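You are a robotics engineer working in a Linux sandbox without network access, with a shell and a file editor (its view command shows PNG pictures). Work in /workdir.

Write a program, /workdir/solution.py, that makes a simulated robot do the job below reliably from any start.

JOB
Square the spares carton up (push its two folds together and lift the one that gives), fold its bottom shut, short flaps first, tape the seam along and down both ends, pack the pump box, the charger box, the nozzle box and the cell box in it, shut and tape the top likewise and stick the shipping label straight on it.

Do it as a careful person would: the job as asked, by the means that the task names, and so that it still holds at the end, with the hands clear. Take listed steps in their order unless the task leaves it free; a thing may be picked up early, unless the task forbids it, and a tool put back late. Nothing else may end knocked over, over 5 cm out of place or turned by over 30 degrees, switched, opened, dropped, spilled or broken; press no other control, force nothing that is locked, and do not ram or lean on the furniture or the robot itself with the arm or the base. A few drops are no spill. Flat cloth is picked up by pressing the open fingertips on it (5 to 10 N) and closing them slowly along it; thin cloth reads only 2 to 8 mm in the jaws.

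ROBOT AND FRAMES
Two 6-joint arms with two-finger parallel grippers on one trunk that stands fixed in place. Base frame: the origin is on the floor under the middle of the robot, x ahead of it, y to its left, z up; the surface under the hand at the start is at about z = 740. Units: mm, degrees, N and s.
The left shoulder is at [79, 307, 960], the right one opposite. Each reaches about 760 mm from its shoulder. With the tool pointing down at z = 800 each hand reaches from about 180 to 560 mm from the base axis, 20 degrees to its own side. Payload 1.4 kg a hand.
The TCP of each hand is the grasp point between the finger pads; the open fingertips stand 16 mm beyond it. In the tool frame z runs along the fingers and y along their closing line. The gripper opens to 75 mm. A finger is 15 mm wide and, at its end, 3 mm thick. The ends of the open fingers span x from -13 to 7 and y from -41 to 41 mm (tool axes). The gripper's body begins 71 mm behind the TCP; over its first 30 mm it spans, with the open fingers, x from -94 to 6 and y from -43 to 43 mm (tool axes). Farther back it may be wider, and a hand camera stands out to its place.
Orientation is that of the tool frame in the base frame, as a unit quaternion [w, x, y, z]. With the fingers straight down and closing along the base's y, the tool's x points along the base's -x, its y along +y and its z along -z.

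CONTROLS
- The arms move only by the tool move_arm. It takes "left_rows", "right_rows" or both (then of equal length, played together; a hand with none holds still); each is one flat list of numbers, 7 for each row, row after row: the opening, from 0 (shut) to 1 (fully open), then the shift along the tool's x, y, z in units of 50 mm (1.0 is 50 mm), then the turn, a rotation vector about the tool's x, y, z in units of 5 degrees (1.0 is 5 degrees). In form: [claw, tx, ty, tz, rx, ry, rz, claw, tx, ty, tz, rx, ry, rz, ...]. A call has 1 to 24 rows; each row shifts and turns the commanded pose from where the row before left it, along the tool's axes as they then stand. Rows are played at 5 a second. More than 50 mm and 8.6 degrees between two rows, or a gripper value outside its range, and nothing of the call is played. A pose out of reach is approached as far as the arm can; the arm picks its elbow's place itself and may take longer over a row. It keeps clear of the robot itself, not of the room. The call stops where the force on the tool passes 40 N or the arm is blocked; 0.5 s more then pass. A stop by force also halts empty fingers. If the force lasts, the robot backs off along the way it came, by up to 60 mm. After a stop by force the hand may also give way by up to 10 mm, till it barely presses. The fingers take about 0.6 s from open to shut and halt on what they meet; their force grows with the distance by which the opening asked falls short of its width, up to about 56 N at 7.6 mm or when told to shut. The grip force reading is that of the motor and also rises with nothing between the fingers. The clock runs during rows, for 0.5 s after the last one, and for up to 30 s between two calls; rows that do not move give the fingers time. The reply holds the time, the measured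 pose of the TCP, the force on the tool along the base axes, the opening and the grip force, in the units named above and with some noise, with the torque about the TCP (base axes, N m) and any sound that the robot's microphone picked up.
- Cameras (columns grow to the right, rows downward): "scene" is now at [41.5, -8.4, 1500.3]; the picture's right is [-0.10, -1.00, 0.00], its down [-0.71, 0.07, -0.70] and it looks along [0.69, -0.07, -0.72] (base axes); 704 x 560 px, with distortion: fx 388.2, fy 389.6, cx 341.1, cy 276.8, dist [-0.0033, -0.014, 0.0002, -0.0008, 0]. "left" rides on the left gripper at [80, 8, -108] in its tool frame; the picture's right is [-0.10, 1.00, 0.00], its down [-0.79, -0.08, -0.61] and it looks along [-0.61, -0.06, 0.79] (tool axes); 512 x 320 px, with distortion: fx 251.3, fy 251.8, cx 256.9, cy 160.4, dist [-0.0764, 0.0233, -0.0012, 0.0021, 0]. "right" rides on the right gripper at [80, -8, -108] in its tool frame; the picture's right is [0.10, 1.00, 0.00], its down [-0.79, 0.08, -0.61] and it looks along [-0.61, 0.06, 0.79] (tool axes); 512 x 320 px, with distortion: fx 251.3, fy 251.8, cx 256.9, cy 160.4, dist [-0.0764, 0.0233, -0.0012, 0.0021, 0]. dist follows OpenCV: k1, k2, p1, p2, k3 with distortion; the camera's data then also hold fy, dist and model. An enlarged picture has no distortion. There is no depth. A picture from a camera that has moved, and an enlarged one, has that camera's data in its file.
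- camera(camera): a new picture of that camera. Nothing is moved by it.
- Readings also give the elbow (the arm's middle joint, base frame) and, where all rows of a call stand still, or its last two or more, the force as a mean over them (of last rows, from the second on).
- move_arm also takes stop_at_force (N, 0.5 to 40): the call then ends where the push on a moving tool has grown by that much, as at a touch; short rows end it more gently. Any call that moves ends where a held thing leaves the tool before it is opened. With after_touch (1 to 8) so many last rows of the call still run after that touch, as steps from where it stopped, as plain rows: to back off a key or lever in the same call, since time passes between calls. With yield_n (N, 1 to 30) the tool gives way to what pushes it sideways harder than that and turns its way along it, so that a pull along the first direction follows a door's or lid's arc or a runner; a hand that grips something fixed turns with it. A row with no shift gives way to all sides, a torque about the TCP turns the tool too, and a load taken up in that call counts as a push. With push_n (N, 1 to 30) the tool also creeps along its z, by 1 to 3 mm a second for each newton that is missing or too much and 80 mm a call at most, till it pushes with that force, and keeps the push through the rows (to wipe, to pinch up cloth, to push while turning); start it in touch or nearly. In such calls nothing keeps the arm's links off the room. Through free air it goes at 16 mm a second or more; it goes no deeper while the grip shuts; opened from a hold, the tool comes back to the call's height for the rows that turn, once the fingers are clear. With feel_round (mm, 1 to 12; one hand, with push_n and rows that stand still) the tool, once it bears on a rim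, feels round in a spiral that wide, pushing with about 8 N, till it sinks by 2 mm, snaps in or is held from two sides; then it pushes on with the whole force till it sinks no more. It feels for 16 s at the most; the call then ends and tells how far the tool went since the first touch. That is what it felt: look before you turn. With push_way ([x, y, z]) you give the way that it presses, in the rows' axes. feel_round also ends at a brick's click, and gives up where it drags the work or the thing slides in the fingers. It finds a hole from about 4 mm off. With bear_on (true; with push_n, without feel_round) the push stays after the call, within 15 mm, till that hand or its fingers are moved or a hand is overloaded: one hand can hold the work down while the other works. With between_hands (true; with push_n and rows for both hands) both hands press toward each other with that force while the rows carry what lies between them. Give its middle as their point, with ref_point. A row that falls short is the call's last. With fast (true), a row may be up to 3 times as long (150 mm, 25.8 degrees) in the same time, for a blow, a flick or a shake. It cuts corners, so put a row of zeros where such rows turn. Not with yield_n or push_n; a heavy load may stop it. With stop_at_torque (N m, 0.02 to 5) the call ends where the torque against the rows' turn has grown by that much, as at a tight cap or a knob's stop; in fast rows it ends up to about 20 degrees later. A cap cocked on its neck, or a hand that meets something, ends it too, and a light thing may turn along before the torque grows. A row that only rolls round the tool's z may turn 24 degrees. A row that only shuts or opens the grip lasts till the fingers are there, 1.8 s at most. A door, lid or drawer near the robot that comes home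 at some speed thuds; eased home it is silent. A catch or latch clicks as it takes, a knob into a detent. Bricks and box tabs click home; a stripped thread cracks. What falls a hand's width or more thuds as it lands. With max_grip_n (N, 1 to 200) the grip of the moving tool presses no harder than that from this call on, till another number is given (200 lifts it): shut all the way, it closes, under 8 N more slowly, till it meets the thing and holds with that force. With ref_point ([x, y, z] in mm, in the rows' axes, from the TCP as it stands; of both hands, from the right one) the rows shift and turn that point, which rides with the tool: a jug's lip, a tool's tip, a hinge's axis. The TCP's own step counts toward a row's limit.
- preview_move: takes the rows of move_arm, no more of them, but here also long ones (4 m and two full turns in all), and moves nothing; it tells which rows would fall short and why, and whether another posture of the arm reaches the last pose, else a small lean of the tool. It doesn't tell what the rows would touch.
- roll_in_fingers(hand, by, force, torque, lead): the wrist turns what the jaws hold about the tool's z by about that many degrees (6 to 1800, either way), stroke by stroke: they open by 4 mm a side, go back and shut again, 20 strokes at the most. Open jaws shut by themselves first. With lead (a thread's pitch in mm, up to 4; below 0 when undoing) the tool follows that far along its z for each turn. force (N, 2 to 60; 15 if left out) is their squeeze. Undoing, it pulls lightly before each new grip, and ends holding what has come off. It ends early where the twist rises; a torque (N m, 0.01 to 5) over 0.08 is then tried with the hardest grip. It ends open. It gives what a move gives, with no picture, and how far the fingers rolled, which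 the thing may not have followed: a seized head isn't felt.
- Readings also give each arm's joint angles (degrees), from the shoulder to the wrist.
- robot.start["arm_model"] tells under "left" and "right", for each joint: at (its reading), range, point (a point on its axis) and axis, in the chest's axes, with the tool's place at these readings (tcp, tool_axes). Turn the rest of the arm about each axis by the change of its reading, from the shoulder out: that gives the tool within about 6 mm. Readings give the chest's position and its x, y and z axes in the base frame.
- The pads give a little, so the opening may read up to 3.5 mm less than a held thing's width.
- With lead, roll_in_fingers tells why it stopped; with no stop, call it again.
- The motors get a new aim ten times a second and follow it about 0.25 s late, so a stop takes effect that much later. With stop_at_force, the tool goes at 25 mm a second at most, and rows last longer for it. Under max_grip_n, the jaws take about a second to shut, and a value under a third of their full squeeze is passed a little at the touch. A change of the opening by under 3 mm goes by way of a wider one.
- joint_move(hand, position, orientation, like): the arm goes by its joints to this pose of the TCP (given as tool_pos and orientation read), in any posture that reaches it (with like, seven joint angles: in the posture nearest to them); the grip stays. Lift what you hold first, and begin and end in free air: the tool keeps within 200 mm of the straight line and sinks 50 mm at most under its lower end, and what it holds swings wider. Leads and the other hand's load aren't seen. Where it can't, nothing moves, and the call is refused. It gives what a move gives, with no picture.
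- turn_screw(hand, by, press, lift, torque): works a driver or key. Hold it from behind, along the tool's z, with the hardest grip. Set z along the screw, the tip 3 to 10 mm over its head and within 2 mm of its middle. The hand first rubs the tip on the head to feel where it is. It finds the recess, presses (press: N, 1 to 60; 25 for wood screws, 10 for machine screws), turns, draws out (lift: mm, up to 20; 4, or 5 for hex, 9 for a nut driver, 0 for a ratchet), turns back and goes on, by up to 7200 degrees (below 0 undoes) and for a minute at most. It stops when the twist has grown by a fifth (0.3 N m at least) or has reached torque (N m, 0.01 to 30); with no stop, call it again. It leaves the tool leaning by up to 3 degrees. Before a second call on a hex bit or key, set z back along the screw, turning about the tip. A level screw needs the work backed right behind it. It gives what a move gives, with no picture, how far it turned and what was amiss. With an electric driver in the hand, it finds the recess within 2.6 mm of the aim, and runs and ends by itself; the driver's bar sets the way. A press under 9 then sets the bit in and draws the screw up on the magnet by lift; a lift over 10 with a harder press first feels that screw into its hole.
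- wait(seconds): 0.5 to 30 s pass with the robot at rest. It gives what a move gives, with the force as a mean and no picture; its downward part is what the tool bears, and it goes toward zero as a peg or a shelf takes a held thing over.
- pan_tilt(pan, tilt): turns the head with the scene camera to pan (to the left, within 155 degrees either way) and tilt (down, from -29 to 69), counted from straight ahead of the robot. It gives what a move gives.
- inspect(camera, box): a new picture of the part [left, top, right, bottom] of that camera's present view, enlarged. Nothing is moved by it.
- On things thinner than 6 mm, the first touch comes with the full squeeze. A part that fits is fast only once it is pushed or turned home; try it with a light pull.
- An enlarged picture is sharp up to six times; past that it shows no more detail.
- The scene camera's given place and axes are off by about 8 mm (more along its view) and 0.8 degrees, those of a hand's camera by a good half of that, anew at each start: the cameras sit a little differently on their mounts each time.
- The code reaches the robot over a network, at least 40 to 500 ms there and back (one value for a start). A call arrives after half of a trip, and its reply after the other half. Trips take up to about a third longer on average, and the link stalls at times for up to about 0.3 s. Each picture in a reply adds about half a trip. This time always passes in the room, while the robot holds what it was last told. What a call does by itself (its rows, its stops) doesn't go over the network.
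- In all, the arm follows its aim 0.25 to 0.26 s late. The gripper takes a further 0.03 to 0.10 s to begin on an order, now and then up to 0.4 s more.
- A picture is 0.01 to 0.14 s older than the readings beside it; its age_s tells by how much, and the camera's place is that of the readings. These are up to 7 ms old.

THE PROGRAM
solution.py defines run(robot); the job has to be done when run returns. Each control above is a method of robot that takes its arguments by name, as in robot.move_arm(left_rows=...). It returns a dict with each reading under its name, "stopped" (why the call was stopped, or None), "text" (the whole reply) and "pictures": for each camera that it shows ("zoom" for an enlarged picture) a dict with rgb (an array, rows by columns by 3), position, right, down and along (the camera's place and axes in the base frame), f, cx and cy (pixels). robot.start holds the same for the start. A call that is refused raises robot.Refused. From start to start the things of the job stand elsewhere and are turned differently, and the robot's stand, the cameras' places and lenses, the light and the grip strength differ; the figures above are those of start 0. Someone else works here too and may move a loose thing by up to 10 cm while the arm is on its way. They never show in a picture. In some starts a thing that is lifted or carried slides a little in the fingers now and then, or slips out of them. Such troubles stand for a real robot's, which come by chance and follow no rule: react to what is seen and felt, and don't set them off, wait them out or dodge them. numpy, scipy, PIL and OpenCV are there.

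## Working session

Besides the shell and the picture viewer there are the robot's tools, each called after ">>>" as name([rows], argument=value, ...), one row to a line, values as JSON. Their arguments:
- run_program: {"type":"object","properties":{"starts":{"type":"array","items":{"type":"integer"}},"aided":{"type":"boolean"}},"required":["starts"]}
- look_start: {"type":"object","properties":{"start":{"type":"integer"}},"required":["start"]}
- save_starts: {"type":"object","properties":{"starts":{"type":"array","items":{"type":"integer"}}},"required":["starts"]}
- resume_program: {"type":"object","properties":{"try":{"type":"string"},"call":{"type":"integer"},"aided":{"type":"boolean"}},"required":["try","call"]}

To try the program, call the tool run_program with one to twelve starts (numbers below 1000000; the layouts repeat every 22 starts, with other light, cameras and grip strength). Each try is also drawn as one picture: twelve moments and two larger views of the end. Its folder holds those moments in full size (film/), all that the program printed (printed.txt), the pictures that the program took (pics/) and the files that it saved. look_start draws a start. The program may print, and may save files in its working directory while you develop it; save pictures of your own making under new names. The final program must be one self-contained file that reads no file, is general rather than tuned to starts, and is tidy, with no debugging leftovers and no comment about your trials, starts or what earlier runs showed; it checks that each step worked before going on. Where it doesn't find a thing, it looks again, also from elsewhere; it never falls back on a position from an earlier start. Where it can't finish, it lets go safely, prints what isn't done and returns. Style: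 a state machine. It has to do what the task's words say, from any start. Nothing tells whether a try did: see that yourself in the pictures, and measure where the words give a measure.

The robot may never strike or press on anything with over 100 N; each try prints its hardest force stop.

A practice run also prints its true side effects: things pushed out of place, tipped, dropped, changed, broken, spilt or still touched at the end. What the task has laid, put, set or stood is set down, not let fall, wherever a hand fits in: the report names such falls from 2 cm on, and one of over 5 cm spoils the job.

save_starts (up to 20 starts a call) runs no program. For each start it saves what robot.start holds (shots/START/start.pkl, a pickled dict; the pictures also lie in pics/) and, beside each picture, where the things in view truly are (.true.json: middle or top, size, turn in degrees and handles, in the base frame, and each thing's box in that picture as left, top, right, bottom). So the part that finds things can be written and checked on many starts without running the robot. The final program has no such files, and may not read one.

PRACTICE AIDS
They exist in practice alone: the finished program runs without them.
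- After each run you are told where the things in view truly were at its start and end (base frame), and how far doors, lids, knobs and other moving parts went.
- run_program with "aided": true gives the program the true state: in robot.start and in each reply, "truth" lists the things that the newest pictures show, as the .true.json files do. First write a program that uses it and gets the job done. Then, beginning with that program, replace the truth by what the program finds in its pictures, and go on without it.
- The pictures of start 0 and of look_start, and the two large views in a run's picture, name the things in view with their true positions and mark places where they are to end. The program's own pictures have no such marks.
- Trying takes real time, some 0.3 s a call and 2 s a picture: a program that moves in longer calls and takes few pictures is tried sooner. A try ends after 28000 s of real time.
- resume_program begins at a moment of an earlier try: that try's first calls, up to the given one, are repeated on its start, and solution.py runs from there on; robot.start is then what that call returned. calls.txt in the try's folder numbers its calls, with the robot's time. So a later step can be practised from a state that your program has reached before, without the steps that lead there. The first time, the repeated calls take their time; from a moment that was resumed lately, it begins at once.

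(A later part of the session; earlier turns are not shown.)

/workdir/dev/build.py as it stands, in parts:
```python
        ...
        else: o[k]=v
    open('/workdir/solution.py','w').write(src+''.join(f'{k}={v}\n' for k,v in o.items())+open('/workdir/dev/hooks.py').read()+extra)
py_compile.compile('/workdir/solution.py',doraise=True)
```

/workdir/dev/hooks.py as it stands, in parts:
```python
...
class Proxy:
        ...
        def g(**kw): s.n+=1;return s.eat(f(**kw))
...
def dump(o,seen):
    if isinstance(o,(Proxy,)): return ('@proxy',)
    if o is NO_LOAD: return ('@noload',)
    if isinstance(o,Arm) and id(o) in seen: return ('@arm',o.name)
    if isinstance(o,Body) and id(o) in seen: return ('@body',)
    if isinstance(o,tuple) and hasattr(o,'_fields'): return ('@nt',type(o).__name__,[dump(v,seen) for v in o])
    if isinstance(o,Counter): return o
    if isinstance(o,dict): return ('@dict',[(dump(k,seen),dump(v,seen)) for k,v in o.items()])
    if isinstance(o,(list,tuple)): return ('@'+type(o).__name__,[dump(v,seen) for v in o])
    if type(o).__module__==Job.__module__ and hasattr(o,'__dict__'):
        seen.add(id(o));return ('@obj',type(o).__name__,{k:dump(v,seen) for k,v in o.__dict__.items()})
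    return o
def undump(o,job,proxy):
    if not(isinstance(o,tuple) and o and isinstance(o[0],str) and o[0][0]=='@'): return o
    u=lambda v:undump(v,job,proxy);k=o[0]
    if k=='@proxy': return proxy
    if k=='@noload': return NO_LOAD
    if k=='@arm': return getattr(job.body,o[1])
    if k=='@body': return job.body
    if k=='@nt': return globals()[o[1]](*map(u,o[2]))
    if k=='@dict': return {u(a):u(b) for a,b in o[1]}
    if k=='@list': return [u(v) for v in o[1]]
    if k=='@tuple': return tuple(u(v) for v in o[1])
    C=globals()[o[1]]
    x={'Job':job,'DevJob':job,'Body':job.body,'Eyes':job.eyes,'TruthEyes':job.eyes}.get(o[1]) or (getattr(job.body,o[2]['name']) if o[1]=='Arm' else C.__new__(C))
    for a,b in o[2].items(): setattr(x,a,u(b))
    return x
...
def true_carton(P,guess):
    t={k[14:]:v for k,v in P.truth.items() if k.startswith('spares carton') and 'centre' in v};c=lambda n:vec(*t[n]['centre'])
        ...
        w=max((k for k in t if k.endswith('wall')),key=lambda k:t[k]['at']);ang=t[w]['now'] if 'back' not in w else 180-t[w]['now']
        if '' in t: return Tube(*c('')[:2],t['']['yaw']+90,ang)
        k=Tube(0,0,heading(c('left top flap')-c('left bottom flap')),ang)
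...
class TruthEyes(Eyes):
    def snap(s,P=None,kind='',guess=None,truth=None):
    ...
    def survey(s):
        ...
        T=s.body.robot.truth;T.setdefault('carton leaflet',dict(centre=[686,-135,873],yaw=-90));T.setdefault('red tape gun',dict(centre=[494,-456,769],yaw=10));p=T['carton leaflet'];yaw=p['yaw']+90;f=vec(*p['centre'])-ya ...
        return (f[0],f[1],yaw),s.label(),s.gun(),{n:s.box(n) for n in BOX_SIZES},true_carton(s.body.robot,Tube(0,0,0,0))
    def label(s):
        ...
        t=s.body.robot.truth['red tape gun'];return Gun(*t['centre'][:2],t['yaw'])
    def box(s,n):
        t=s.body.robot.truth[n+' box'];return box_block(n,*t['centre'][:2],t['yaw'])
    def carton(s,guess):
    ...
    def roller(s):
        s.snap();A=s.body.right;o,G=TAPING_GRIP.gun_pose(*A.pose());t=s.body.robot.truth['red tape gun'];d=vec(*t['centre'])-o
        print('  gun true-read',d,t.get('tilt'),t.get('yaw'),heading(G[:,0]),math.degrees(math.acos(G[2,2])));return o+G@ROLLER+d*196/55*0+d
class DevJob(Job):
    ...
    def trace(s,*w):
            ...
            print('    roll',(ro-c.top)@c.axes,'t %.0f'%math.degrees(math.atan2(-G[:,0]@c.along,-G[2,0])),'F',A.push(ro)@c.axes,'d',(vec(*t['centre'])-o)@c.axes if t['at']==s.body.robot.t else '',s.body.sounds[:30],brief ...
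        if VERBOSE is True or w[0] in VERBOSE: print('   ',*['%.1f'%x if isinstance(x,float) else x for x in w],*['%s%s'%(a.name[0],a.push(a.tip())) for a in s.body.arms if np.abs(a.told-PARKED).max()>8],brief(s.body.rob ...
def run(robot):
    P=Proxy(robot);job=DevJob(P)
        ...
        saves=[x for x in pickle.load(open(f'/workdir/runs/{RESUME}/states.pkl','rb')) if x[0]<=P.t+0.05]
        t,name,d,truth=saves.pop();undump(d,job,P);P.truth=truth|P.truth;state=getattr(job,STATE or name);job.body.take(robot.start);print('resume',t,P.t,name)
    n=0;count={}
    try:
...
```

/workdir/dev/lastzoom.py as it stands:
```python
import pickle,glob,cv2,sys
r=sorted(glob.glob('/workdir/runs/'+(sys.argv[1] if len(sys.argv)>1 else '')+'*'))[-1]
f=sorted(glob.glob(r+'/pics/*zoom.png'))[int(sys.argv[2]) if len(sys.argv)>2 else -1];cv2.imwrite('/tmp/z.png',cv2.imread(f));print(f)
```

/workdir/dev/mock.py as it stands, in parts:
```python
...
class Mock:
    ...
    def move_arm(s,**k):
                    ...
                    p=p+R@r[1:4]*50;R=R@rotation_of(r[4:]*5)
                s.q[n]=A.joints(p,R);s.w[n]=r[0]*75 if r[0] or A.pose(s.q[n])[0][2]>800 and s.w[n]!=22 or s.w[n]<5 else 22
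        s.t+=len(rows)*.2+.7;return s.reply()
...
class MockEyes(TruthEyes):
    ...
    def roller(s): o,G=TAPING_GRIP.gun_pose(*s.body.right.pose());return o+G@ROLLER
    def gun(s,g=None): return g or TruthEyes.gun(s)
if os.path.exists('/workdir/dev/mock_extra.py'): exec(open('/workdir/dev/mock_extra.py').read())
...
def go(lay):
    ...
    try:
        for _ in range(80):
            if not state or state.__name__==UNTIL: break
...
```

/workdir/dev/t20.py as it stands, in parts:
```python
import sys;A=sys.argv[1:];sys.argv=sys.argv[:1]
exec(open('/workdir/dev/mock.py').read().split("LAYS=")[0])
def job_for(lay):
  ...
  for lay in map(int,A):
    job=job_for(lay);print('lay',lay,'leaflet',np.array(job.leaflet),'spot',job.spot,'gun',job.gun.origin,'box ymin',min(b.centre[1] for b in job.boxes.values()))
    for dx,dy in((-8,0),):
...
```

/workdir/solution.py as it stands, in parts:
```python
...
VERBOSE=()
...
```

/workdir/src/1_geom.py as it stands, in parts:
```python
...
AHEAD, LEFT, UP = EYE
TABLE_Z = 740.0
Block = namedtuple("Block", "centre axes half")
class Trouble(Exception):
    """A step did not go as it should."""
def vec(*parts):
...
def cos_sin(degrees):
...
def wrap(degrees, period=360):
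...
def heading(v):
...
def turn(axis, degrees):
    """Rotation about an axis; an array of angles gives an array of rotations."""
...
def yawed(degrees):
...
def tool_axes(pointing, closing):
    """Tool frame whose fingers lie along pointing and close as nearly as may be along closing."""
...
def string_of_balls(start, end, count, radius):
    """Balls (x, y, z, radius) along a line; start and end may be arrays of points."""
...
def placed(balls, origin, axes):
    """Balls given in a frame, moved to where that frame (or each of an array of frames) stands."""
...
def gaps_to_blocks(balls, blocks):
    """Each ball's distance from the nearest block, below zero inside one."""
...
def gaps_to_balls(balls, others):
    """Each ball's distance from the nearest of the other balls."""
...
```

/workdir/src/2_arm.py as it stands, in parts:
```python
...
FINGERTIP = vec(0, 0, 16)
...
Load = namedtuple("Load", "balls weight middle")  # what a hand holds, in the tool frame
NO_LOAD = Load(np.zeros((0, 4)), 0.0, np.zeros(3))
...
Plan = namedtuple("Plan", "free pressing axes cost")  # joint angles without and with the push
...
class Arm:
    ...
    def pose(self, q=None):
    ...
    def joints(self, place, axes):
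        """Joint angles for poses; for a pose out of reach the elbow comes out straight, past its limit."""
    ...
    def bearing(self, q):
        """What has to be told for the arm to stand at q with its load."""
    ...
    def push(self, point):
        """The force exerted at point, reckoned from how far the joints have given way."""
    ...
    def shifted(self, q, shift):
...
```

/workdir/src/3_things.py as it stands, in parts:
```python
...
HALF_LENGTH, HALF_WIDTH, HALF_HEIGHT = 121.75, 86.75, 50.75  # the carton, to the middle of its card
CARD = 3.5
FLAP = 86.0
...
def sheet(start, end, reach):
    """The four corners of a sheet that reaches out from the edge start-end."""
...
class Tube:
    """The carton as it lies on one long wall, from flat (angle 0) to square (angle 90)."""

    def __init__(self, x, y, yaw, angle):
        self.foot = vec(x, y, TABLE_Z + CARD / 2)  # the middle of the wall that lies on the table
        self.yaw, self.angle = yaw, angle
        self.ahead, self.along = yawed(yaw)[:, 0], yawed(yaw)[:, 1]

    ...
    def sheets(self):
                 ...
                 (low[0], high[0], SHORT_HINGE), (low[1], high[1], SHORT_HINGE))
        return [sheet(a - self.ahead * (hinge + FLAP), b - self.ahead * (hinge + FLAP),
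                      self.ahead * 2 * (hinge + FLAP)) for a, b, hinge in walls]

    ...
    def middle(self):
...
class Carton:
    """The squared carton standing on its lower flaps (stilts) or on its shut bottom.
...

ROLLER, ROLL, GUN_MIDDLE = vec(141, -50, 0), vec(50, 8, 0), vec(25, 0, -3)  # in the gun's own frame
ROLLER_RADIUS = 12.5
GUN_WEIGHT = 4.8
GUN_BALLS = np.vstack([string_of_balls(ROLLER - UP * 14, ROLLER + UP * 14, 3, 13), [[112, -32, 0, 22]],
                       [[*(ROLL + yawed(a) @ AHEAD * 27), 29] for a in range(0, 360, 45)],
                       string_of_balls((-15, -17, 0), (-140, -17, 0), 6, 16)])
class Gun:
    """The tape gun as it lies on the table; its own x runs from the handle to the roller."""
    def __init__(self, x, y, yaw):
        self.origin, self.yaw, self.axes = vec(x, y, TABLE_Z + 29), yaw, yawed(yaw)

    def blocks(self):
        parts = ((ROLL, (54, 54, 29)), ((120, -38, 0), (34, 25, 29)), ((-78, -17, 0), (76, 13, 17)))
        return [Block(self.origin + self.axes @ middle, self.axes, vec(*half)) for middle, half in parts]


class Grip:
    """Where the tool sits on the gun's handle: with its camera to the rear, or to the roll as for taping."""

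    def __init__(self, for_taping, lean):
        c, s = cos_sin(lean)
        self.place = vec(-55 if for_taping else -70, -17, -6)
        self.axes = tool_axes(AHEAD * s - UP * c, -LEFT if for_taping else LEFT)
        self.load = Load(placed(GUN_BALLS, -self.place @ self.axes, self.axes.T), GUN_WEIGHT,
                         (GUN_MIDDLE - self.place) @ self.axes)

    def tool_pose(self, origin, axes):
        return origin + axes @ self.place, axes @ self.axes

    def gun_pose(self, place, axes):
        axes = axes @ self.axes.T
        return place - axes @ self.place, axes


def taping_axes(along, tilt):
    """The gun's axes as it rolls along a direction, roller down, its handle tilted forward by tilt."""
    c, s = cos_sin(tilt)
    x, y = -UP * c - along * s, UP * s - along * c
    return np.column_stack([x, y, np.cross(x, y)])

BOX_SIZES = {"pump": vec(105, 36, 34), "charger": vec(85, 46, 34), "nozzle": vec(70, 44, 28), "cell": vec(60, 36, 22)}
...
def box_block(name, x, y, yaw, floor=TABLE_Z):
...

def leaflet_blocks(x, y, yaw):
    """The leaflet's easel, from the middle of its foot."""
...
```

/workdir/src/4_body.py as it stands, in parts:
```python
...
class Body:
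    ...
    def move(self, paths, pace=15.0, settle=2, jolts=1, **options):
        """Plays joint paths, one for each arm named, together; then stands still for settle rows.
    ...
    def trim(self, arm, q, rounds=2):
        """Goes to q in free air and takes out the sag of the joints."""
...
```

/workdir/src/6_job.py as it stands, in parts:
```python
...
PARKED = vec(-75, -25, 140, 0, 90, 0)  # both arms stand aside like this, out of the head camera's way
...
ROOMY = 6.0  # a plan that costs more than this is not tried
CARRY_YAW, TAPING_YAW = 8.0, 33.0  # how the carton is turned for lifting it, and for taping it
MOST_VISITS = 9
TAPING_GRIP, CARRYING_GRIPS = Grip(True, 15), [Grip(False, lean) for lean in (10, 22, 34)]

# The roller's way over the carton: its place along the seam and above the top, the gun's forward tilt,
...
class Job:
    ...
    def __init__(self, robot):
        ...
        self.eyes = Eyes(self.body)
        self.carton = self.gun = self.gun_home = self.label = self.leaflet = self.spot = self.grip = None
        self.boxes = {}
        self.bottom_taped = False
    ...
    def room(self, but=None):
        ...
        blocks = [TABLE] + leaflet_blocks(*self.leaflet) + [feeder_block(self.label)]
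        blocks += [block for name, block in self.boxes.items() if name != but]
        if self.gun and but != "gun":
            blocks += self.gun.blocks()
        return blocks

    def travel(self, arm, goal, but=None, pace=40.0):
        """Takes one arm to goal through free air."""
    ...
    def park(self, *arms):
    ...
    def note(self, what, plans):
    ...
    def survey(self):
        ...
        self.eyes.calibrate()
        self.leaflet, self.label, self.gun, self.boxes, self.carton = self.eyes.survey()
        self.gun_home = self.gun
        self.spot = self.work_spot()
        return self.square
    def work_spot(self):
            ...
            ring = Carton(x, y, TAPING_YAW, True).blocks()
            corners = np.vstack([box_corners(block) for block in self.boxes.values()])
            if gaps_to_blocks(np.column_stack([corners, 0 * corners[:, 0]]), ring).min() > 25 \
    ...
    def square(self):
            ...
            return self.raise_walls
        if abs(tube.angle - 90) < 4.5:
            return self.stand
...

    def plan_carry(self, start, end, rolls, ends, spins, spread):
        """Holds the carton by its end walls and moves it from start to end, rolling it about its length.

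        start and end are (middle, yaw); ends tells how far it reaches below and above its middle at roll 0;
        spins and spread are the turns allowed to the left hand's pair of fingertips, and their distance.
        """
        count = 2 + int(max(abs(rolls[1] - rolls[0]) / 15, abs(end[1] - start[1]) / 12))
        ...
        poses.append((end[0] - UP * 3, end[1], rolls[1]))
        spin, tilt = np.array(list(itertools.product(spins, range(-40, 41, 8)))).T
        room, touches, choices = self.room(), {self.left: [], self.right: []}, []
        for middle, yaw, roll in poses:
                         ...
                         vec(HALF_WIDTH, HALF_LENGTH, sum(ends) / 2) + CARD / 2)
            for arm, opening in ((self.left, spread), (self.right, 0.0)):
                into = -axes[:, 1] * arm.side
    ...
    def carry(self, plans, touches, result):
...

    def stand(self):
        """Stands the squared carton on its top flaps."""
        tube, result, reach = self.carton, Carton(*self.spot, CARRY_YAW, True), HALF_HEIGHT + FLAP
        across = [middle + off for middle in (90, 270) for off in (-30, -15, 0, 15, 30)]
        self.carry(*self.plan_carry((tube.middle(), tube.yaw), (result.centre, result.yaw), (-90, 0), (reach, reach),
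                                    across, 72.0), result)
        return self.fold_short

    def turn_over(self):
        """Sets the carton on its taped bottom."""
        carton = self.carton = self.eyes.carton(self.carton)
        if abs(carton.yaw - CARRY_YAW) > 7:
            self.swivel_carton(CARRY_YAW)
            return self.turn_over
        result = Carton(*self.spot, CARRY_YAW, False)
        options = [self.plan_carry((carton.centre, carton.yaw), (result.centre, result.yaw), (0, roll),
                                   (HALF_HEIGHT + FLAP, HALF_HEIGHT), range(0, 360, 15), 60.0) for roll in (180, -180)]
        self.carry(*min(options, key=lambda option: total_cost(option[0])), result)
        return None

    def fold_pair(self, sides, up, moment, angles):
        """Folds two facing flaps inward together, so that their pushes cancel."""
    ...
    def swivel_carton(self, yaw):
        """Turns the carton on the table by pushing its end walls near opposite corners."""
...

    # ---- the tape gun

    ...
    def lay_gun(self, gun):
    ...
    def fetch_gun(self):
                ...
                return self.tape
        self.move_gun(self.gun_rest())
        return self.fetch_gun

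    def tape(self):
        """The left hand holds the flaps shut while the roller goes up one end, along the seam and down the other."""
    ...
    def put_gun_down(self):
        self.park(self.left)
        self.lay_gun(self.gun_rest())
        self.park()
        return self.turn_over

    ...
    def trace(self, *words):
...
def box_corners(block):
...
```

```bash
cd /workdir; cp -r src dev/src_bak1; python3 - <<'E'
s=open('src/3_things.py').read()
s=s.replace('''    """The carton as it lies on one long wall, from flat (angle 0) to square (angle 90)."""

    def __init__(self, x, y, yaw, angle):
        self.foot = vec(x, y, TABLE_Z + CARD / 2)  # the middle of the wall that lies on the table
        self.yaw, self.angle = yaw, angle
''','''    """The carton as it lies on one long wall, from flat (angle 0) to square (angle 90); its far end may be shut."""

    def __init__(self, x, y, yaw, angle, shut=False):
        self.foot = vec(x, y, TABLE_Z + CARD / 2)  # the middle of the wall that lies on the table
        self.yaw, self.angle, self.shut = yaw, angle, shut
''')
s=s.replace('''        return [sheet(a - self.ahead * (hinge + FLAP), b - self.ahead * (hinge + FLAP),
                      self.ahead * 2 * (hinge + FLAP)) for a, b, hinge in walls]''','''        return [sheet(a - self.ahead * (hinge + FLAP), b - self.ahead * (hinge + FLAP),
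                      self.ahead * (2 * hinge + FLAP * (2 - self.shut))) for a, b, hinge in walls]''')
s=s.replace("self.origin, self.yaw, self.axes = vec(x, y, TABLE_Z + 29)","self.centre, self.yaw, self.axes = vec(x, y, TABLE_Z + 29)").replace("Block(self.origin + self.axes @ middle","Block(self.centre + self.axes @ middle")
old=s[s.index("class Grip:"):s.index("def taping_axes")]
new='''class Grip:
    """Where the tool sits on a thing, in the thing's own frame; the thing's x leans the fingers, its y is pinched."""

    def __init__(self, place, lean, side, width, load):
        c, s = cos_sin(lean)
        self.place, self.axes, self.width = place, tool_axes(AHEAD * s - UP * c, LEFT * side), width
        self.load = Load(placed(load.balls, -place @ self.axes, self.axes.T), load.weight,
                         (load.middle - place) @ self.axes)

    def tool_pose(self, centre, axes):
        return centre + axes @ self.place, axes @ self.axes

    def thing_pose(self, place, axes):
        axes = axes @ self.axes.T
        return place - axes @ self.place, axes


GUN_LOAD = Load(GUN_BALLS, 4.8, vec(25, 0, -3))
TAPING_GRIP = Grip(vec(-55, -17, -6), 15, -1, 22, GUN_LOAD)  # with the hand's camera toward the roll
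CARRYING_GRIPS = [Grip(vec(-70, -17, -6), lean, 1, 22, GUN_LOAD) for lean in (10, 22, 34)]


'''
s=s.replace(old,new)
s=s.replace("ROLLER, ROLL, GUN_MIDDLE = vec(141, -50, 0), vec(50, 8, 0), vec(25, 0, -3)","ROLLER, ROLL = vec(141, -50, 0), vec(50, 8, 0)").replace("GUN_WEIGHT = 4.8\n","")
s=s.replace('''def leaflet_blocks''','''def box_grip(name, lean, side, depth):
    """A grip across a box's middle, with the fingertips depth below its top."""
    length, width, height = BOX_SIZES[name]
    reach = vec(length - height, 0, 0) / 2
    balls = np.vstack([string_of_balls(LEFT * y - reach, LEFT * y + reach, 4, height / 2)
                       for y in ((width - height) / 2, (height - width) / 2)])
    c, s = cos_sin(lean)
    place = UP * (height / 2 - depth) - (AHEAD * s - UP * c) * FINGERTIP[2]
    return Grip(place, lean, side, width, Load(balls, length * width * height * 1e-5, np.zeros(3)))


def leaflet_blocks''')
open('src/3_things.py','w').write(s)

s=open('src/6_job.py').read()
s=s.replace("TAPING_GRIP, CARRYING_GRIPS = Grip(True, 15), [Grip(False, lean) for lean in (10, 22, 34)]\n","""
# Where each box goes: how far across the carton, on what height, and how far the hand leans to get it there.
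LANES = {"pump": (0, 0, 0), "charger": (49.5, 0, 17), "nozzle": (-48, 0, -17), "cell": (0, 34, 0)}
""")
s=s.replace("CARRY_YAW, TAPING_YAW = 8.0, 33.0","CARRY_YAW, TAPING_YAW = 2.0, 33.0")
s=s.replace("self.carton = self.gun = self.gun_home = self.label = self.leaflet = self.spot = self.grip = None\n        self.boxes = {}","self.carton = self.gun_home = self.label = self.leaflet = self.spot = None\n        self.lying = {}  # the gun and the boxes, as long as they lie on the table\n        self.packed = {}\n        self.grips = dict.fromkeys(self.body.arms)")
s=s.replace("""        blocks += [block for name, block in self.boxes.items() if name != but]
        if self.gun and but != "gun":
            blocks += self.gun.blocks()
        return blocks
""","""        for name, thing in self.lying.items():
            if name != but:
                blocks += thing.blocks() if name == "gun" else [thing]
        return blocks
""")
s=s.replace("""        self.leaflet, self.label, self.gun, self.boxes, self.carton = self.eyes.survey()
        self.gun_home = self.gun
""","""        self.leaflet, self.label, self.lying, self.carton = self.eyes.survey()
        self.gun_home = self.lying["gun"]
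""")
s=s.replace("corners = np.vstack([box_corners(block) for block in self.boxes.values()])","corners = np.vstack([box_corners(self.lying[name]) for name in BOX_SIZES])")
old=s[s.index("    def stand(self):"):s.index("    def fold_pair")]
new='''    def stand(self):
        """Rolls the lying carton's near end up."""
        tube = self.carton
        result = Carton(*self.spot, CARRY_YAW, not tube.shut)
        self.carry(*self.plan_carry((tube.middle(), tube.yaw), (result.centre, result.yaw), (-90, 0),
                                    (HALF_HEIGHT + FLAP * result.stilts, HALF_HEIGHT + FLAP)), result)
        return self.pack if tube.shut else self.fold_short

    def lay_down(self):
        """Rolls the taped bottom away from the robot, which is half of turning the carton over."""
        carton = self.carton = self.eyes.carton(self.carton)
        if abs(carton.yaw - CARRY_YAW) > 8:
            self.swivel_carton(CARRY_YAW)
            return self.lay_down
        result = Tube(*self.spot, CARRY_YAW, 90, shut=True)
        self.carry(*self.plan_carry((carton.centre, carton.yaw), (result.middle(), result.yaw), (0, 90),
                                    (HALF_HEIGHT + FLAP, HALF_HEIGHT)), result)
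        return self.square

'''
s=s.replace(old,new)
s=s.replace("def plan_carry(self, start, end, rolls, ends, spins, spread):","def plan_carry(self, start, end, rolls, ends):")
s=s.replace("""ends tells how far it reaches below and above its middle at roll 0;
        spins and spread are the turns allowed to the left hand's pair of fingertips, and their distance.
""","""ends tells how far it reaches below and above its middle at roll 0.
        The left hand's open fingertips turn it; the right hand's shut ones are the pivot.
""")
s=s.replace("        spin, tilt = np.array(list(itertools.product(spins, range(-40, 41, 8)))).T\n","        spins = [across + off for across in (90, 270) for off in range(-45, 46, 15)]\n        spin, tilt = np.array(list(itertools.product(spins, range(-40, 41, 8)))).T\n")
s=s.replace("((self.left, spread), (self.right, 0.0))","((self.left, 72.0), (self.right, 0.0))")
s=s.replace("if abs(tube.angle - 90) < 4.5:","if abs(tube.angle - 90) < 4.5 or tube.shut:")
old=s[s.index("    # ---- the tape gun"):s.index("    def tape(self):")]
new='''    # ---- taking things up and putting them down

    def grip_cost(self, arm, name, thing, grip):
        """How tight it is to take or lay a thing there with that grip."""
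        q = arm.joints(*grip.tool_pose(thing.centre, thing.axes))
        both = np.array([q, arm.shifted(q, UP * 50)])
        return arm.cost(both, both, self.room(name) + self.carton.blocks(), opening=grip.width + 26).max()

    def take(self, arm, name, grip):
        thing = self.lying[name]
        q = arm.joints(*grip.tool_pose(thing.centre, thing.axes))
        arm.opening = arm.width = grip.width + 26
        self.travel(arm, arm.shifted(q, UP * 50))
        self.close_on(arm, name, grip, q)
        del self.lying[name]
        self.body.move({arm: arm.bearing(arm.shifted(q, UP * 25))}, pace=8.0)

    def close_on(self, arm, name, grip, q):
        opening = arm.opening
        self.body.trim(arm, q)
        self.body.grip(arm, 0.0, 200 if name == "gun" else 35)
        self.trace("grip", name, arm.width)
        if not -4.5 < arm.width - grip.width < 3:
            self.body.grip(arm, opening)
            raise Trouble(f"the {name} is not between the fingers")
        self.grips[arm], arm.load = grip, grip.load

    def release(self, arm, play):
        width = self.grips[arm].width
        self.grips[arm], arm.load = None, NO_LOAD
        self.body.grip(arm, width + play)

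    def lay(self, arm, name, thing):
        q = arm.joints(*self.grips[arm].tool_pose(thing.centre, thing.axes))
        self.travel(arm, arm.shifted(q, UP * 25))
        self.trace("load", name)
        self.body.move({arm: [arm.bearing(q), arm.shifted(q, -UP * 3)]}, pace=5.0)
        self.release(arm, 26)
        self.lying[name] = thing
        self.body.move({arm: arm.shifted(q, UP * 50)})

    # ---- packing

    def pack(self):
        """Puts the next box into the carton; the left hand brings it nearer first if need be."""
        name = next((name for name in BOX_SIZES if name not in self.packed), None)
        if name is None:
            return self.fold_short
        if name == "cell" and self.pump_is_off():
            return self.centre_pump
        self.carton = self.eyes.carton(self.carton)
        box = self.lying[name] = self.eyes.box(name, self.lying[name])
        grips = self.packing_grips(name)
        grip = min(grips, key=lambda grip: self.grip_cost(self.right, name, box, grip))
        if self.grip_cost(self.right, name, box, grip) > 2:
            self.bring_nearer(name, grips)
            return self.pack
        self.take(self.right, name, grip)
        place = self.lane(name)
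        way = self.way_in(grip, place)[1]
        self.travel(self.right, way[0])
        self.body.move({self.right: self.right.bearing(way[:-1])}, pace=12.0, settle=0)
        self.set_in(name, place, way)
        return self.centre_pump if name == "pump" else self.pack

    def packing_grips(self, name):
        return [box_grip(name, 0, side, 22 if name == "pump" else 14) for side in (1, -1)]

    def lane(self, name):
        """A box's pose at the moment when it is let go in the carton."""
        across, height, lean = LANES[name]
        axes, half = turn(self.carton.along, -lean) @ self.carton.axes @ yawed(90), BOX_SIZES[name] / 2
        centre = self.carton.centre + self.carton.across * across
        centre[2] = TABLE_Z + 2 * CARD + height + np.abs(axes[2]) @ half
        return Block(centre, axes, half)

    def way_in(self, grip, place):
        """The roomiest way down between the flaps to a box's place, which may be reached either way round."""
        arm, blocks, options = self.right, self.room() + self.carton.blocks(), []
        outward = np.cross(place.centre - arm.base, UP)
        heights = np.linspace(self.carton.top[2] + FLAP + 45 - place.centre[2], 0, 9)
        heights[-2] = 14
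        for end_for_end, lean in itertools.product((0, 180), (0, 12, 24)):
            axes = turn(outward, lean * np.clip(heights / heights[0] * 2 - 1, 0, 1)) @ place.axes @ yawed(end_for_end)
            way = arm.joints(*grip.tool_pose(place.centre + heights[:, None] * UP, axes))
            options.append((arm.cost(way[:-1], way[:-1], blocks, opening=grip.width).max() + lean / 100, way))
        cost, way = min(options, key=lambda option: option[0])
        self.note("in", {arm: Plan(way, way, arm.pose(way)[1], cost)})
        if cost > ROOMY:
            raise Trouble("no way into the carton")
        return cost, way

    def set_in(self, name, place, way):
        """Sets the box down from just above its place, and draws the hand out."""
        arm = self.right
        self.body.trim(arm, way[-2])
        self.body.move({arm: arm.shifted(arm.told, -UP * 16)}, pace=5.0)
        self.trace("set", name)
        self.release(arm, 9)
        self.packed[name] = place
        self.body.move({arm: way[-2::-1]}, pace=12.0, settle=0)
        self.park(arm)

    def pump_is_off(self):
        """Looks whether the pump box, the longest, lies outside the sweep of both short flaps."""
        self.carton = self.eyes.carton(self.carton)
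        pump = self.packed["pump"] = self.eyes.packed_box("pump", self.packed["pump"], self.carton)
        reach = np.abs((box_corners(pump) - self.carton.centre) @ self.carton.along).max()
        self.trace("pump", (pump.centre - self.carton.centre) @ self.carton.axes, heading(pump.axes[:, 0]) - self.carton.yaw, reach)
        return reach > 56

    def centre_pump(self):
        if not self.pump_is_off():
            return self.pack
        arm, pump, goal, grip = self.right, self.packed["pump"], self.lane("pump"), self.packing_grips("pump")[0]
        way = self.way_in(grip, pump)[1]
        arm.opening = arm.width = grip.width + 18
        self.travel(arm, way[0])
        self.body.move({arm: way[:-1]}, pace=12.0, settle=0)
        self.close_on(arm, "pump", grip, way[-1])
        place, axes = arm.pose()
        twist = wrap(heading(goal.axes[:, 0]) - heading(pump.axes[:, 0]), 180)
        above = arm.joints(place + (goal.centre - pump.centre) * (1, 1, 0) + UP * 14, yawed(twist) @ axes)
        self.body.move({arm: arm.bearing(arm.shifted(arm.read, UP * 14))}, pace=5.0, settle=0)
        way[-2] = above
        self.set_in("pump", goal, way)
        return self.centre_pump

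    def bring_nearer(self, name, packing_grips):
        """The left hand lays a box where the right one can take it."""
        left, box = self.left, self.lying[name]
        near_edge, blocks = self.leaflet[0] - 354, self.room(name)[1:] + self.carton.blocks()
        places = []
        for x, y, yaw in itertools.product(range(60, 300, 30), range(150, 390, 30), range(0, 180, 30)):
            place = box_block(name, near_edge + x, self.carton.centre[1] + y, yaw)
            gap = gaps_to_blocks(placed(string_of_balls(-AHEAD * 35, AHEAD * 35, 3, 25), place.centre, place.axes),
                                 blocks).min()
            if gap > 15 and np.linalg.norm((place.centre - self.right.base)[:2]) < 520:
                cost = min(self.grip_cost(self.right, name, place, grip) for grip in packing_grips)
                places.append((cost + math.exp(-gap / 15), place))
        grips = [box_grip(name, lean, side, 18) for lean in range(-45, 46, 15) for side in (1, -1)]
        grips = sorted((self.grip_cost(left, name, box, grip) + abs(grip.axes[0, 2]) / 3, k, grip)
                       for k, grip in enumerate(grips))
        options = [(taking + there + self.grip_cost(left, name, turned, grip), grip, turned)
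                   for taking, _, grip in grips[:4] for there, place in sorted(places, key=lambda p: p[0])[:15]
                   for turned in (place, place._replace(axes=place.axes @ yawed(180)))]
        cost, grip, place = min(options, key=lambda option: option[0], default=(1e6, None, None))
        self.note("ferry", {left: Plan(0, 0, [box.axes @ grip.axes, place.axes @ grip.axes], cost)})
        if cost > ROOMY:
            raise Trouble(f"no way to bring the {name} box nearer")
        self.take(left, name, grip)
        self.lay(left, name, place)
        self.park(left)

    # ---- the tape gun

    def gun_cost(self, gun, grip):
        return self.grip_cost(self.right, "gun", gun, grip)

    def gun_rest(self):
        """A place near its own where the gun lies so that the hand can take it either way round."""
        home, room, options = self.gun_home, self.room("gun")[1:], []
        roll = home.centre + home.axes @ ROLL
        for dx, dy, yaw in itertools.product(range(-120, 21, 20), range(-20, 81, 25), range(30, 101, 10)):
            gun = Gun(*(roll + vec(dx, dy, 0) - yawed(yaw) @ ROLL)[:2], yaw)
            balls = placed(GUN_BALLS, gun.centre, gun.axes)
            gap = min(gaps_to_blocks(balls, room).min(), gaps_to_balls(balls, vec(*self.spot, TABLE_Z, 200)[None]).min())
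            cost = self.gun_cost(gun, TAPING_GRIP) + math.exp(min(10, (15 - gap) / 15))
            options.append((cost + abs(yaw - home.yaw) / 400 - dx / 1000, gun))
        return min(options, key=lambda option: option[0])[1]

    def move_gun(self, goal):
        """Lifts the gun a little and lays it elsewhere."""
        if self.grips[self.right] is None:
            gun = self.lying["gun"]
            self.take(self.right, "gun", min(CARRYING_GRIPS, key=lambda grip: self.gun_cost(gun, grip)
                                             + self.gun_cost(goal, grip)))
        self.lay(self.right, "gun", goal)
        self.park()

    def fetch_gun(self):
        """Takes the gun with the hand's camera toward the roll; it is turned first if the wrist can't do that."""
        if self.grips[self.right] is TAPING_GRIP:
            return self.tape
        if self.grips[self.right] is None:
            gun = self.lying["gun"] = self.eyes.gun(self.lying["gun"])
            if self.gun_cost(gun, TAPING_GRIP) < 1.5:
                self.take(self.right, "gun", TAPING_GRIP)
                return self.tape
        self.move_gun(self.gun_rest())
        return self.fetch_gun

'''
s=s.replace(old,new)
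s=s.replace("""        self.lay_gun(self.gun_rest())
        self.park()
        return self.turn_over""","""        self.move_gun(self.gun_rest())
        return self.lay_down if self.carton.stilts else None""")
s=s.replace("MOST_VISITS = 9","MOST_VISITS = 20")
open('src/6_job.py','w').write(s)

s=open('dev/hooks.py').read()
s=s.replace("return (f[0],f[1],yaw),s.label(),s.gun(),{n:s.box(n) for n in BOX_SIZES},true_carton","return (f[0],f[1],yaw),s.label(),{n:s.box(n) for n in BOX_SIZES}|dict(gun=s.gun()),true_carton")
s=s.replace("""    def box(s,n):
        t=s.body.robot.truth[n+' box'];return box_block(n,*t['centre'][:2],t['yaw'])""","""    def box(s,n,guess=None):
        if guess: s.snap()
        t=s.body.robot.truth[n+' box'];return box_block(n,*t['centre'][:2],t['yaw'])
    def packed_box(s,n,guess,carton):
        t=s.body.robot.truth[n+' box'];print('  packed',t['centre'],t['yaw'],t.get('tilt'),t['at']==s.body.robot.t);return box_block(n,*t['centre'][:2],t['yaw'],TABLE_Z+7)""")
s=s.replace("gun_pose","thing_pose")
s=s.replace("if '' in t: return Tube(*c('')[:2],t['']['yaw']+90,ang)","""if guess.shut:
            f=t[''];yaw=guess.yaw+wrap(f['yaw']+90-guess.yaw,90);return Tube(*c('')[:2],yaw,90,True)
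        if '' in t: return Tube(*c('')[:2],t['']['yaw']+90,ang)""")
s=s.replace("    if o is NO_LOAD: return ('@noload',)\n","    if o is NO_LOAD: return ('@noload',)\n    if o is TAPING_GRIP: return ('@tg',)\n")
s=s.replace("    if k=='@noload': return NO_LOAD\n","    if k=='@noload': return NO_LOAD\n    if k=='@tg': return TAPING_GRIP\n")
s=s.replace("job.body.take(robot.start);print('resume'","job.body.take(robot.start);patch(job);print('resume'")
s=s.replace("def run(robot):","""def patch(job):
    if hasattr(job,'boxes'):
        for g in(job.gun,job.gun_home):
            if g: g.centre=g.origin
        job.lying=dict(job.boxes)|(dict(gun=job.gun) if job.gun else {});job.grips[job.right]=TAPING_GRIP if job.grip else None;del job.boxes,job.grip,job.gun
def run(robot):""")
open('dev/hooks.py','w').write(s)
s=open('dev/mock.py').read()
s=s.replace("r[:4]+","r[:3]+").replace("gun_pose","thing_pose").replace("    def gun(s,g=None)","    def box(s,n,g=None): return g or TruthEyes.box(s,n)\n    def packed_box(s,n,g,c): return g\n    def gun(s,g=None)")
s=s.replace("s.w[n]=r[0]*75 if r[0] or A.pose(s.q[n])[0][2]>800 and s.w[n]!=22 or s.w[n]<5 else 22","s.w[n]=r[0]*75 if r[0] else (s.w[n]-26 if 'max_grip_n' in k else s.w[n] if s.held[n] else 0);s.held[n]=not r[0] and(s.held[n] or 'max_grip_n' in k)\n                if 'max_grip_n' in k and not r[0]: pass")
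s=s.replace("s.t=0;","s.t=0;s.held={n:False for n in s.A};")
s=s.replace("for _ in range(80)","for _ in range(120)")
open('dev/mock.py','w').write(s)
E
sed -i 's/job.gun.origin/job.gun_home.centre/; s/for b in job.boxes.values()/for n,b in job.lying.items() if n!="gun"/' dev/t20.py
export OMP_NUM_THREADS=1 OPENBLAS_NUM_THREADS=1;python3 dev/build.py; time python3 dev/mock.py 18 6 0 17
```

```text
6 [ 443. -150.] 848s 319calls 17cpu pop:0.2/0.9 raise:0.0/3.4 square:0.5/0.1 carry:0.1/0.3 fold:0.1/0.1 crease:0.1 crease:0.1 swivel:0.0/0.1 fold:0.1/0.0 tape:0.0 anchor:0.4 swivel:0.0/0.1 carry:0.1/0.2 carry:0.5/0.2 ferry:0.2 in:0.4 ferry:0.2 in:0.8 ferry:99.0 TROUBLE pack no way to bring the nozzle box nearer
0 [ 420. -280.] 812s 301calls 14cpu pop:0.3/0.3 raise:0.0/2.5 square:0.5/0.1 carry:0.0/2.5 fold:0.2/0.2 crease:0.1 crease:0.1 swivel:0.0/0.4 fold:0.3/0.0 tape:0.1 anchor:0.7 swivel:0.0/0.3 carry:0.1/2.1 carry:0.5/1.9 ferry:0.1 in:0.4 ferry:99.0 TROUBLE pack no way to bring the charger box nearer
18 [ 398. -150.] 1307s 489calls 46cpu pop:0.2/0.2 raise:0.0/2.4 square:0.8/0.0 carry:0.1/0.4 fold:0.1/0.1 crease:0.1 crease:0.1 swivel:0.0/0.1 fold:0.1/0.0 tape:0.0 anchor:0.4 swivel:0.0/0.1 carry:0.1/0.3 carry:0.3/0.2 ferry:0.0 in:0.4 ferry:0.1 in:0.8 ferry:0.0 in:0.9 ferry:0.0 in:0.4 fold:0.1/0.1 crease:0.1 crease:0.1 swivel:0.0/0.1 fold:0.1/0.1 tape:0.0 anchor:0.6
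17 [ 338.1 -150. ] 1307s 490calls 57cpu pop:0.2/0.3 raise:2.0/0.2 square:0.7/0.0 carry:0.3/0.4 fold:0.1/0.1 crease:0.1 crease:0.1 swivel:0.1/0.0 fold:0.1/0.0 tape:0.0 anchor:0.6 swivel:0.0/0.0 carry:0.2/0.4 carry:0.8/0.2 ferry:0.1 in:0.4 ferry:0.2 in:0.8 ferry:0.2 in:0.8 ferry:0.0 in:0.4 fold:0.1/0.1 crease:0.1 crease:0.1 swivel:0.2/0.0 fold:0.1/0.1 tape:0.0 anchor:0.3
real	1m28.426s
user	2m5.845s
sys	0m5.739s
```

```bash
cd /workdir; python3 dev/build.py VERBOSE=grip,load,set,pump at=054:end STATE=lay_down MAXREP=12 UNTIL=fold_short
```

```text
resume 054_start18 call 257 590.4 590.4
```

>>> resume_program(try="054_start18", call=257, aided=true)

```text
start 18: the program crashed; ended at 792 s after 90 calls; force stops 0; side effects: none; picture: runs/057_start18/film.png
truly, at the start (base frame, mm): spares carton middle [425.0, -50.0, 742.0], turned -90.0 degrees; pump box middle [311.0, 191.0, 757.0], turned 59.0 degrees; spares carton inside top [380.0, -50.0, 828.0], turned -90.0 degrees; charger box middle [534.0, 256.0, 757.0], turned 55.0 degrees; nozzle box middle [419.0, 256.0, 754.0], turned 120.0 degrees; cell box middle [472.0, 149.0, 751.0], turned -112.0 degrees; shipping label middle [665.0, 160.0, 815.0], turned -90.0 degrees; spares carton front bottom flap middle [331.0, -50.0, 742.0], turned to 0.0 degrees (shut 90.0, open 0.0); spares carton left bottom flap middle [335.0, -15.0, 749.0], turned to 0.0 degrees (shut 90.0, open 0.0); spares carton back bottom flap middle [331.0, -220.0, 752.0], turned to 0.0 degrees (shut 90.0, open 0.0); spares carton left wall middle [425.0, -15.0, 749.0], turned to 2.0 degrees (shut 90.0, open 0.0); spares carton back wall middle [425.0, -220.0, 752.0], turned to 178.0 degrees (shut 90.0, open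 0.0); spares carton front top flap middle [519.0, -50.0, 742.0], turned to 0.0 degrees (shut 90.0, open 0.0); spares carton left top flap middle [515.0, -15.0, 749.0], turned to 0.0 degrees (shut 90.0, open 0.0); spares carton back top flap middle [519.0, -220.0, 752.0], turned to 0.0 degrees (shut 90.0, open 0.0); folded teal t-shirt middle [307.0, 496.0, 769.0], turned -89.0 degrees
truly, at the end (base frame, mm): spares carton middle [478.0, -141.0, 793.0], turned -90.0 degrees; pump box middle [386.0, -160.0, 763.0], turned 91.0 degrees; charger box middle [534.0, 256.0, 757.0], turned 55.0 degrees; nozzle box middle [419.0, 256.0, 754.0], turned 120.0 degrees; cell box middle [472.0, 149.0, 751.0], turned -112.0 degrees; shipping label middle [665.0, 160.0, 815.0], turned -90.0 degrees; folded teal t-shirt middle [307.0, 496.0, 769.0], turned -89.0 degrees; folded teal t-shirt middle [315.0, 487.0, 749.0], turned -91.0 degrees
truly, parts that move: spares carton front bottom flap turns from 90 (shut) to 0 (open) degrees: 0 at the start, 0 to 90.3 on the way, 89.9 at the end; spares carton left bottom flap turns from 90 (shut) to 0 (open) degrees: 0 at the start, 0 to 92.3 on the way, 89.7 at the end; spares carton back bottom flap turns from 90 (shut) to 0 (open) degrees: 0 at the start, 0 to 90.4 on the way, 90.1 at the end; spares carton left wall turns from 90 (shut) to 0 (open) degrees: 2 at the start, 2 to 87.8 on the way, 87.8 at the end; spares carton back wall turns from 90 (shut) to 0 (open) degrees: 178 at the start, 92.2 to 178 on the way, 92.2 at the end; spares carton front top flap turns from 90 (shut) to 0 (open) degrees: 0 at the start, -2.3 to 2.4 on the way, -1.5 at the end; spares carton left top flap turns from 90 (shut) to 0 (open) degrees: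 0 at the start, 0 to 0 on the way, 0 at the end; spares carton back top flap turns from 90 (shut) to 0 (open) degrees: 0 at the start, -0.7 to 4.2 on the way, 1.2 at the end
 l 0 r -0 f -0 n 1 | [476.0, -141.0, 793.0] y-89 t90 
  plan ferry l 0.02 (0,90)-(0,90)
    grip pump 35.0 l[ 0.3 -0.9 -2.2] [476.0, -141.0, 793.0] y-89 t90 fbf=89.9 lbf=89.8 lw=87.8
    load pump l[-0.  -0.4 -2. ] [476.0, -141.0, 793.0] y-89 t90 fbf=89.9 lbf=89.8 lw=87.8 rbf=89.8
== pack t 744.3
  see carton [ 389.3 -142.5] yaw 1.0 l 0 r -0 f -0 n 1 | [476.0, -141.0, 793.0] y-89 t90 
    grip pump 35.0 r[0.  0.2 1.7] [476.0, -141.0, 793.0] y-89 t90 fbf=89.9 lbf=89.8 lw=87.8 rbf=89.8
  plan in r 0.40 (25,78)-(-5,90)
    set pump r[-0.3  0.5 -0.3] [476.0, -141.0, 792.0] y-89 t90 fbf=89.9 lbf=89.7 lw=87.8 rbf=89.7
== centre_pump t 791.3
  see carton [ 391.2 -141. ] yaw 0.0 l 0 r -0 f -2 n 1 | [478.0, -141.0, 793.0] y-90 t90 
  packed [386.0, -160.0, 763.0] 91.0 3 True
    pump [ -5.2 -19.  -28.5] 91.0 71.8 [478.0, -141.0, 793.0] y-90 t90 
Traceback (most recent call last):
  File "solution.py", line 1579, in run
    state=job.step(state) if RECOVER else (job.visits.update([state.__name__]),state())[1]
                                                                               ~~~~~^^
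  File "solution.py", line 1266, in centre_pump
    way = self.way_in(grip, pump)[1]
          ~~~~~~~~~~~^^^^^^^^^^^^
  File "solution.py", line 1238, in way_in
    self.note("in", {arm: Plan(way, way, arm.pose(way)[1], cost)})
    ~~~~~~~~~^^^^^^^^^^^^^^^^^^^^^^^^^^^^^^^^^^^^^^^^^^^^^^^^^^^^^
  File "solution.py", line 1553, in note
    print('  plan',what,' '.join('%s %.2f (%d,%d)-(%d,%d)'%(a.name[0],p.cost,*[v for R in(p.axes[0],p.axes[-1]) for v in(heading(R[:,2]),-math.degrees(math.asin(R[2,2])))]) for a,p in plans.items()))
                        ~~~~~~~~^^^^^^^^^^^^^^^^^^^^^^^^^^^^^^^^^^^^^^^^^^^^^^^^^^^^^^^^^^^^^^^^^^^^^^^^^^^^^^^^^^^^^^^^^^^^^^^^^^^^^^^^^^^^^^^^^^^^^^^^^^^^^^^^^^^^^^^^^^^^^^^^^^^^^^^^^^^^^^^^^^^^^^
  File "solution.py", line 1553, in <genexpr>
    print('  plan',what,' '.join('%s %.2f (%d,%d)-(%d,%d)'%(a.name[0],p.cost,*[v for R in(p.axes[0],p.axes[-1]) for v in(heading(R[:,2]),-math.degrees(math.asin(R[2,2])))]) for a,p in plans.items()))
                                                                                                                                                       ~~~~~~~~~^^^^^^^^
ValueError: math domain error
```

```bash
cd /workdir; head -30 runs/057_start18/printed.txt | cut -c1-170; sed -i 's/-math.degrees(math.asin(R\[2,2\]))/-math.degrees(math.asin(R[2,2]*.99999))/' dev/hooks.py; python3 - <<'E'
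import pickle
S=pickle.load(open('/workdir/runs/057_start18/states.pkl','rb'))
for t,n,d,T in S[-3:]: print(t,n,T['pump box'])
E
python3 dev/lastzoom.py 057; python3 dev/mont.py 2 600 /tmp/z.png runs/057_start18/film/0[789]*.png
```

```text
resume 590.4 590.4 end
== lay_down t 590.4
  see carton [ 416.5 -143.2] yaw 40.0 l 92 r 93 f 90 n 90 | [350.0, -199.0, 876.0] y-50 t90 
  plan swivel l 0.02 (-50,19)-(-62,18) r 0.06 (75,29)-(75,29)
== lay_down t 622.4
  see carton [ 401.7 -129. ] yaw 2.0 l 92 r 93 f 90 n 90 | [315.0, -132.0, 876.0] y-88 t90 
  plan carry l 0.08 (-83,6)-(-94,3) r 0.24 (77,15)-(79,18)
== square t 668.2
  see tube [ 386. -142.] yaw 3.0 ang 90.0 | [386.0, -142.0, 915.0] y-87 t180 
== stand t 668.2
  plan carry l 0.35 (-69,16)-(-105,16) r 0.20 (79,18)-(82,20)
== pack t 715.7
  see carton [ 389.3 -142.5] yaw 1.0 l 0 r -0 f -0 n 1 | [476.0, -141.0, 793.0] y-89 t90 
  plan ferry l 0.02 (0,90)-(0,90)
    grip pump 35.0 l[ 0.3 -0.9 -2.2] [476.0, -141.0, 793.0] y-89 t90 fbf=89.9 lbf=89.8 lw=87.8
    load pump l[-0.  -0.4 -2. ] [476.0, -141.0, 793.0] y-89 t90 fbf=89.9 lbf=89.8 lw=87.8 rbf=89.8
== pack t 744.3
  see carton [ 389.3 -142.5] yaw 1.0 l 0 r -0 f -0 n 1 | [476.0, -141.0, 793.0] y-89 t90 
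    grip pump 35.0 r[0.  0.2 1.7] [476.0, -141.0, 793.0] y-89 t90 fbf=89.9 lbf=89.8 lw=87.8 rbf=89.8
  plan in r 0.40 (25,78)-(-5,90)
    set pump r[-0.3  0.5 -0.3] [476.0, -141.0, 792.0] y-89 t90 fbf=89.9 lbf=89.7 lw=87.8 rbf=89.7
== centre_pump t 791.3
  see carton [ 391.2 -141. ] yaw 0.0 l 0 r -0 f -2 n 1 | [478.0, -141.0, 793.0] y-90 t90 
  packed [386.0, -160.0, 763.0] 91.0 3 True
    pump [ -5.2 -19.  -28.5] 91.0 71.8 [478.0, -141.0, 793.0] y-90 t90 
Traceback (most recent call last):
715.7 pack {'name': 'pump box', 'centre': [311.0, 191.0, 757.0], 'size': [105.0, 36.0, 34.0], 'yaw': 59.0, 'tilt': 0, 'foot_top_z': [740.0, 774.0], 'at': 715.7}
744.3 pack {'name': 'pump box', 'centre': [295.0, 130.0, 757.0], 'size': [105.0, 36.0, 34.0], 'yaw': -29.0, 'tilt': 0, 'foot_top_z': [740.0, 774.0], 'at': 744.3}
791.3 centre_pump {'name': 'pump box', 'centre': [386.0, -160.0, 763.0], 'size': [105.0, 36.0, 34.0], 'yaw': 91.0, 'tilt': 3, 'foot_top_z': [744.0, 783.0], 'at': 791.3}
/workdir/runs/057_start18/pics/402_zoom.png
```

View /tmp/m.png

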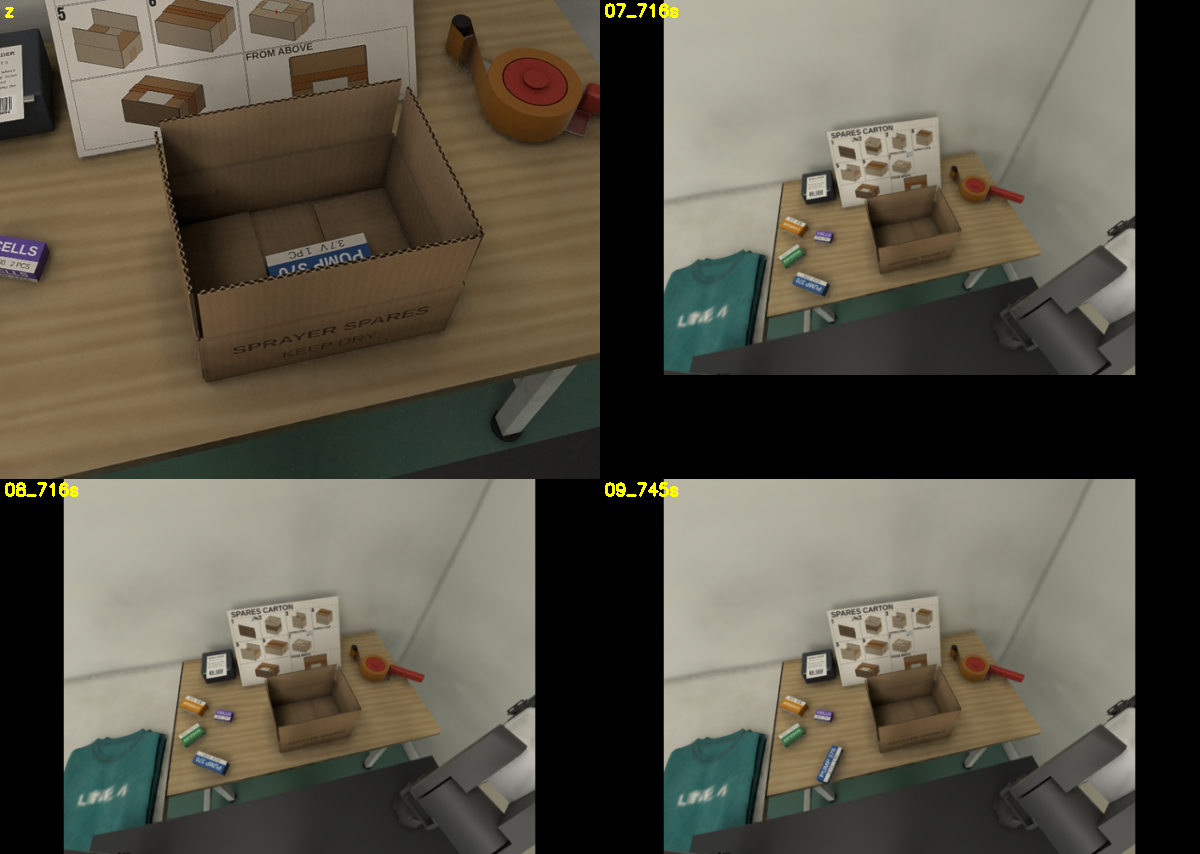

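```bash
cd /workdir; python3 - <<'E'
s=open('dev/hooks.py').read()
s=s.replace("        if VERBOSE is True or w[0] in VERBOSE: print('   '","""        if w[0] in('grip','set','load') and w[1]!='gun' and (VERBOSE is True or w[0] in VERBOSE):
            A=[a for a in s.body.arms if np.abs(a.told-PARKED).max()>8][-1];t=s.body.robot.truth.get(w[1]+' box');p,R=A.pose()
            if t: print('   ',*w,'tcp',p,'box-in-tool',(vec(*t['centre'])-p)@R,'dyaw %.1f'%wrap(t['yaw']-heading(R[:,0]),180),'tilt',t.get('tilt'),'F',A.push(p),'' if t['at']==s.body.robot.t else 'old')
            return
        if VERBOSE is True or w[0] in VERBOSE: print('   '""")
open('dev/hooks.py','w').write(s)
E
python3 dev/build.py VERBOSE=grip,load,set,pump at=057:pack:1 MAXREP=12 UNTIL=fold_short
```

```text
resume 057_start18 call 326 744.3 744.3
```

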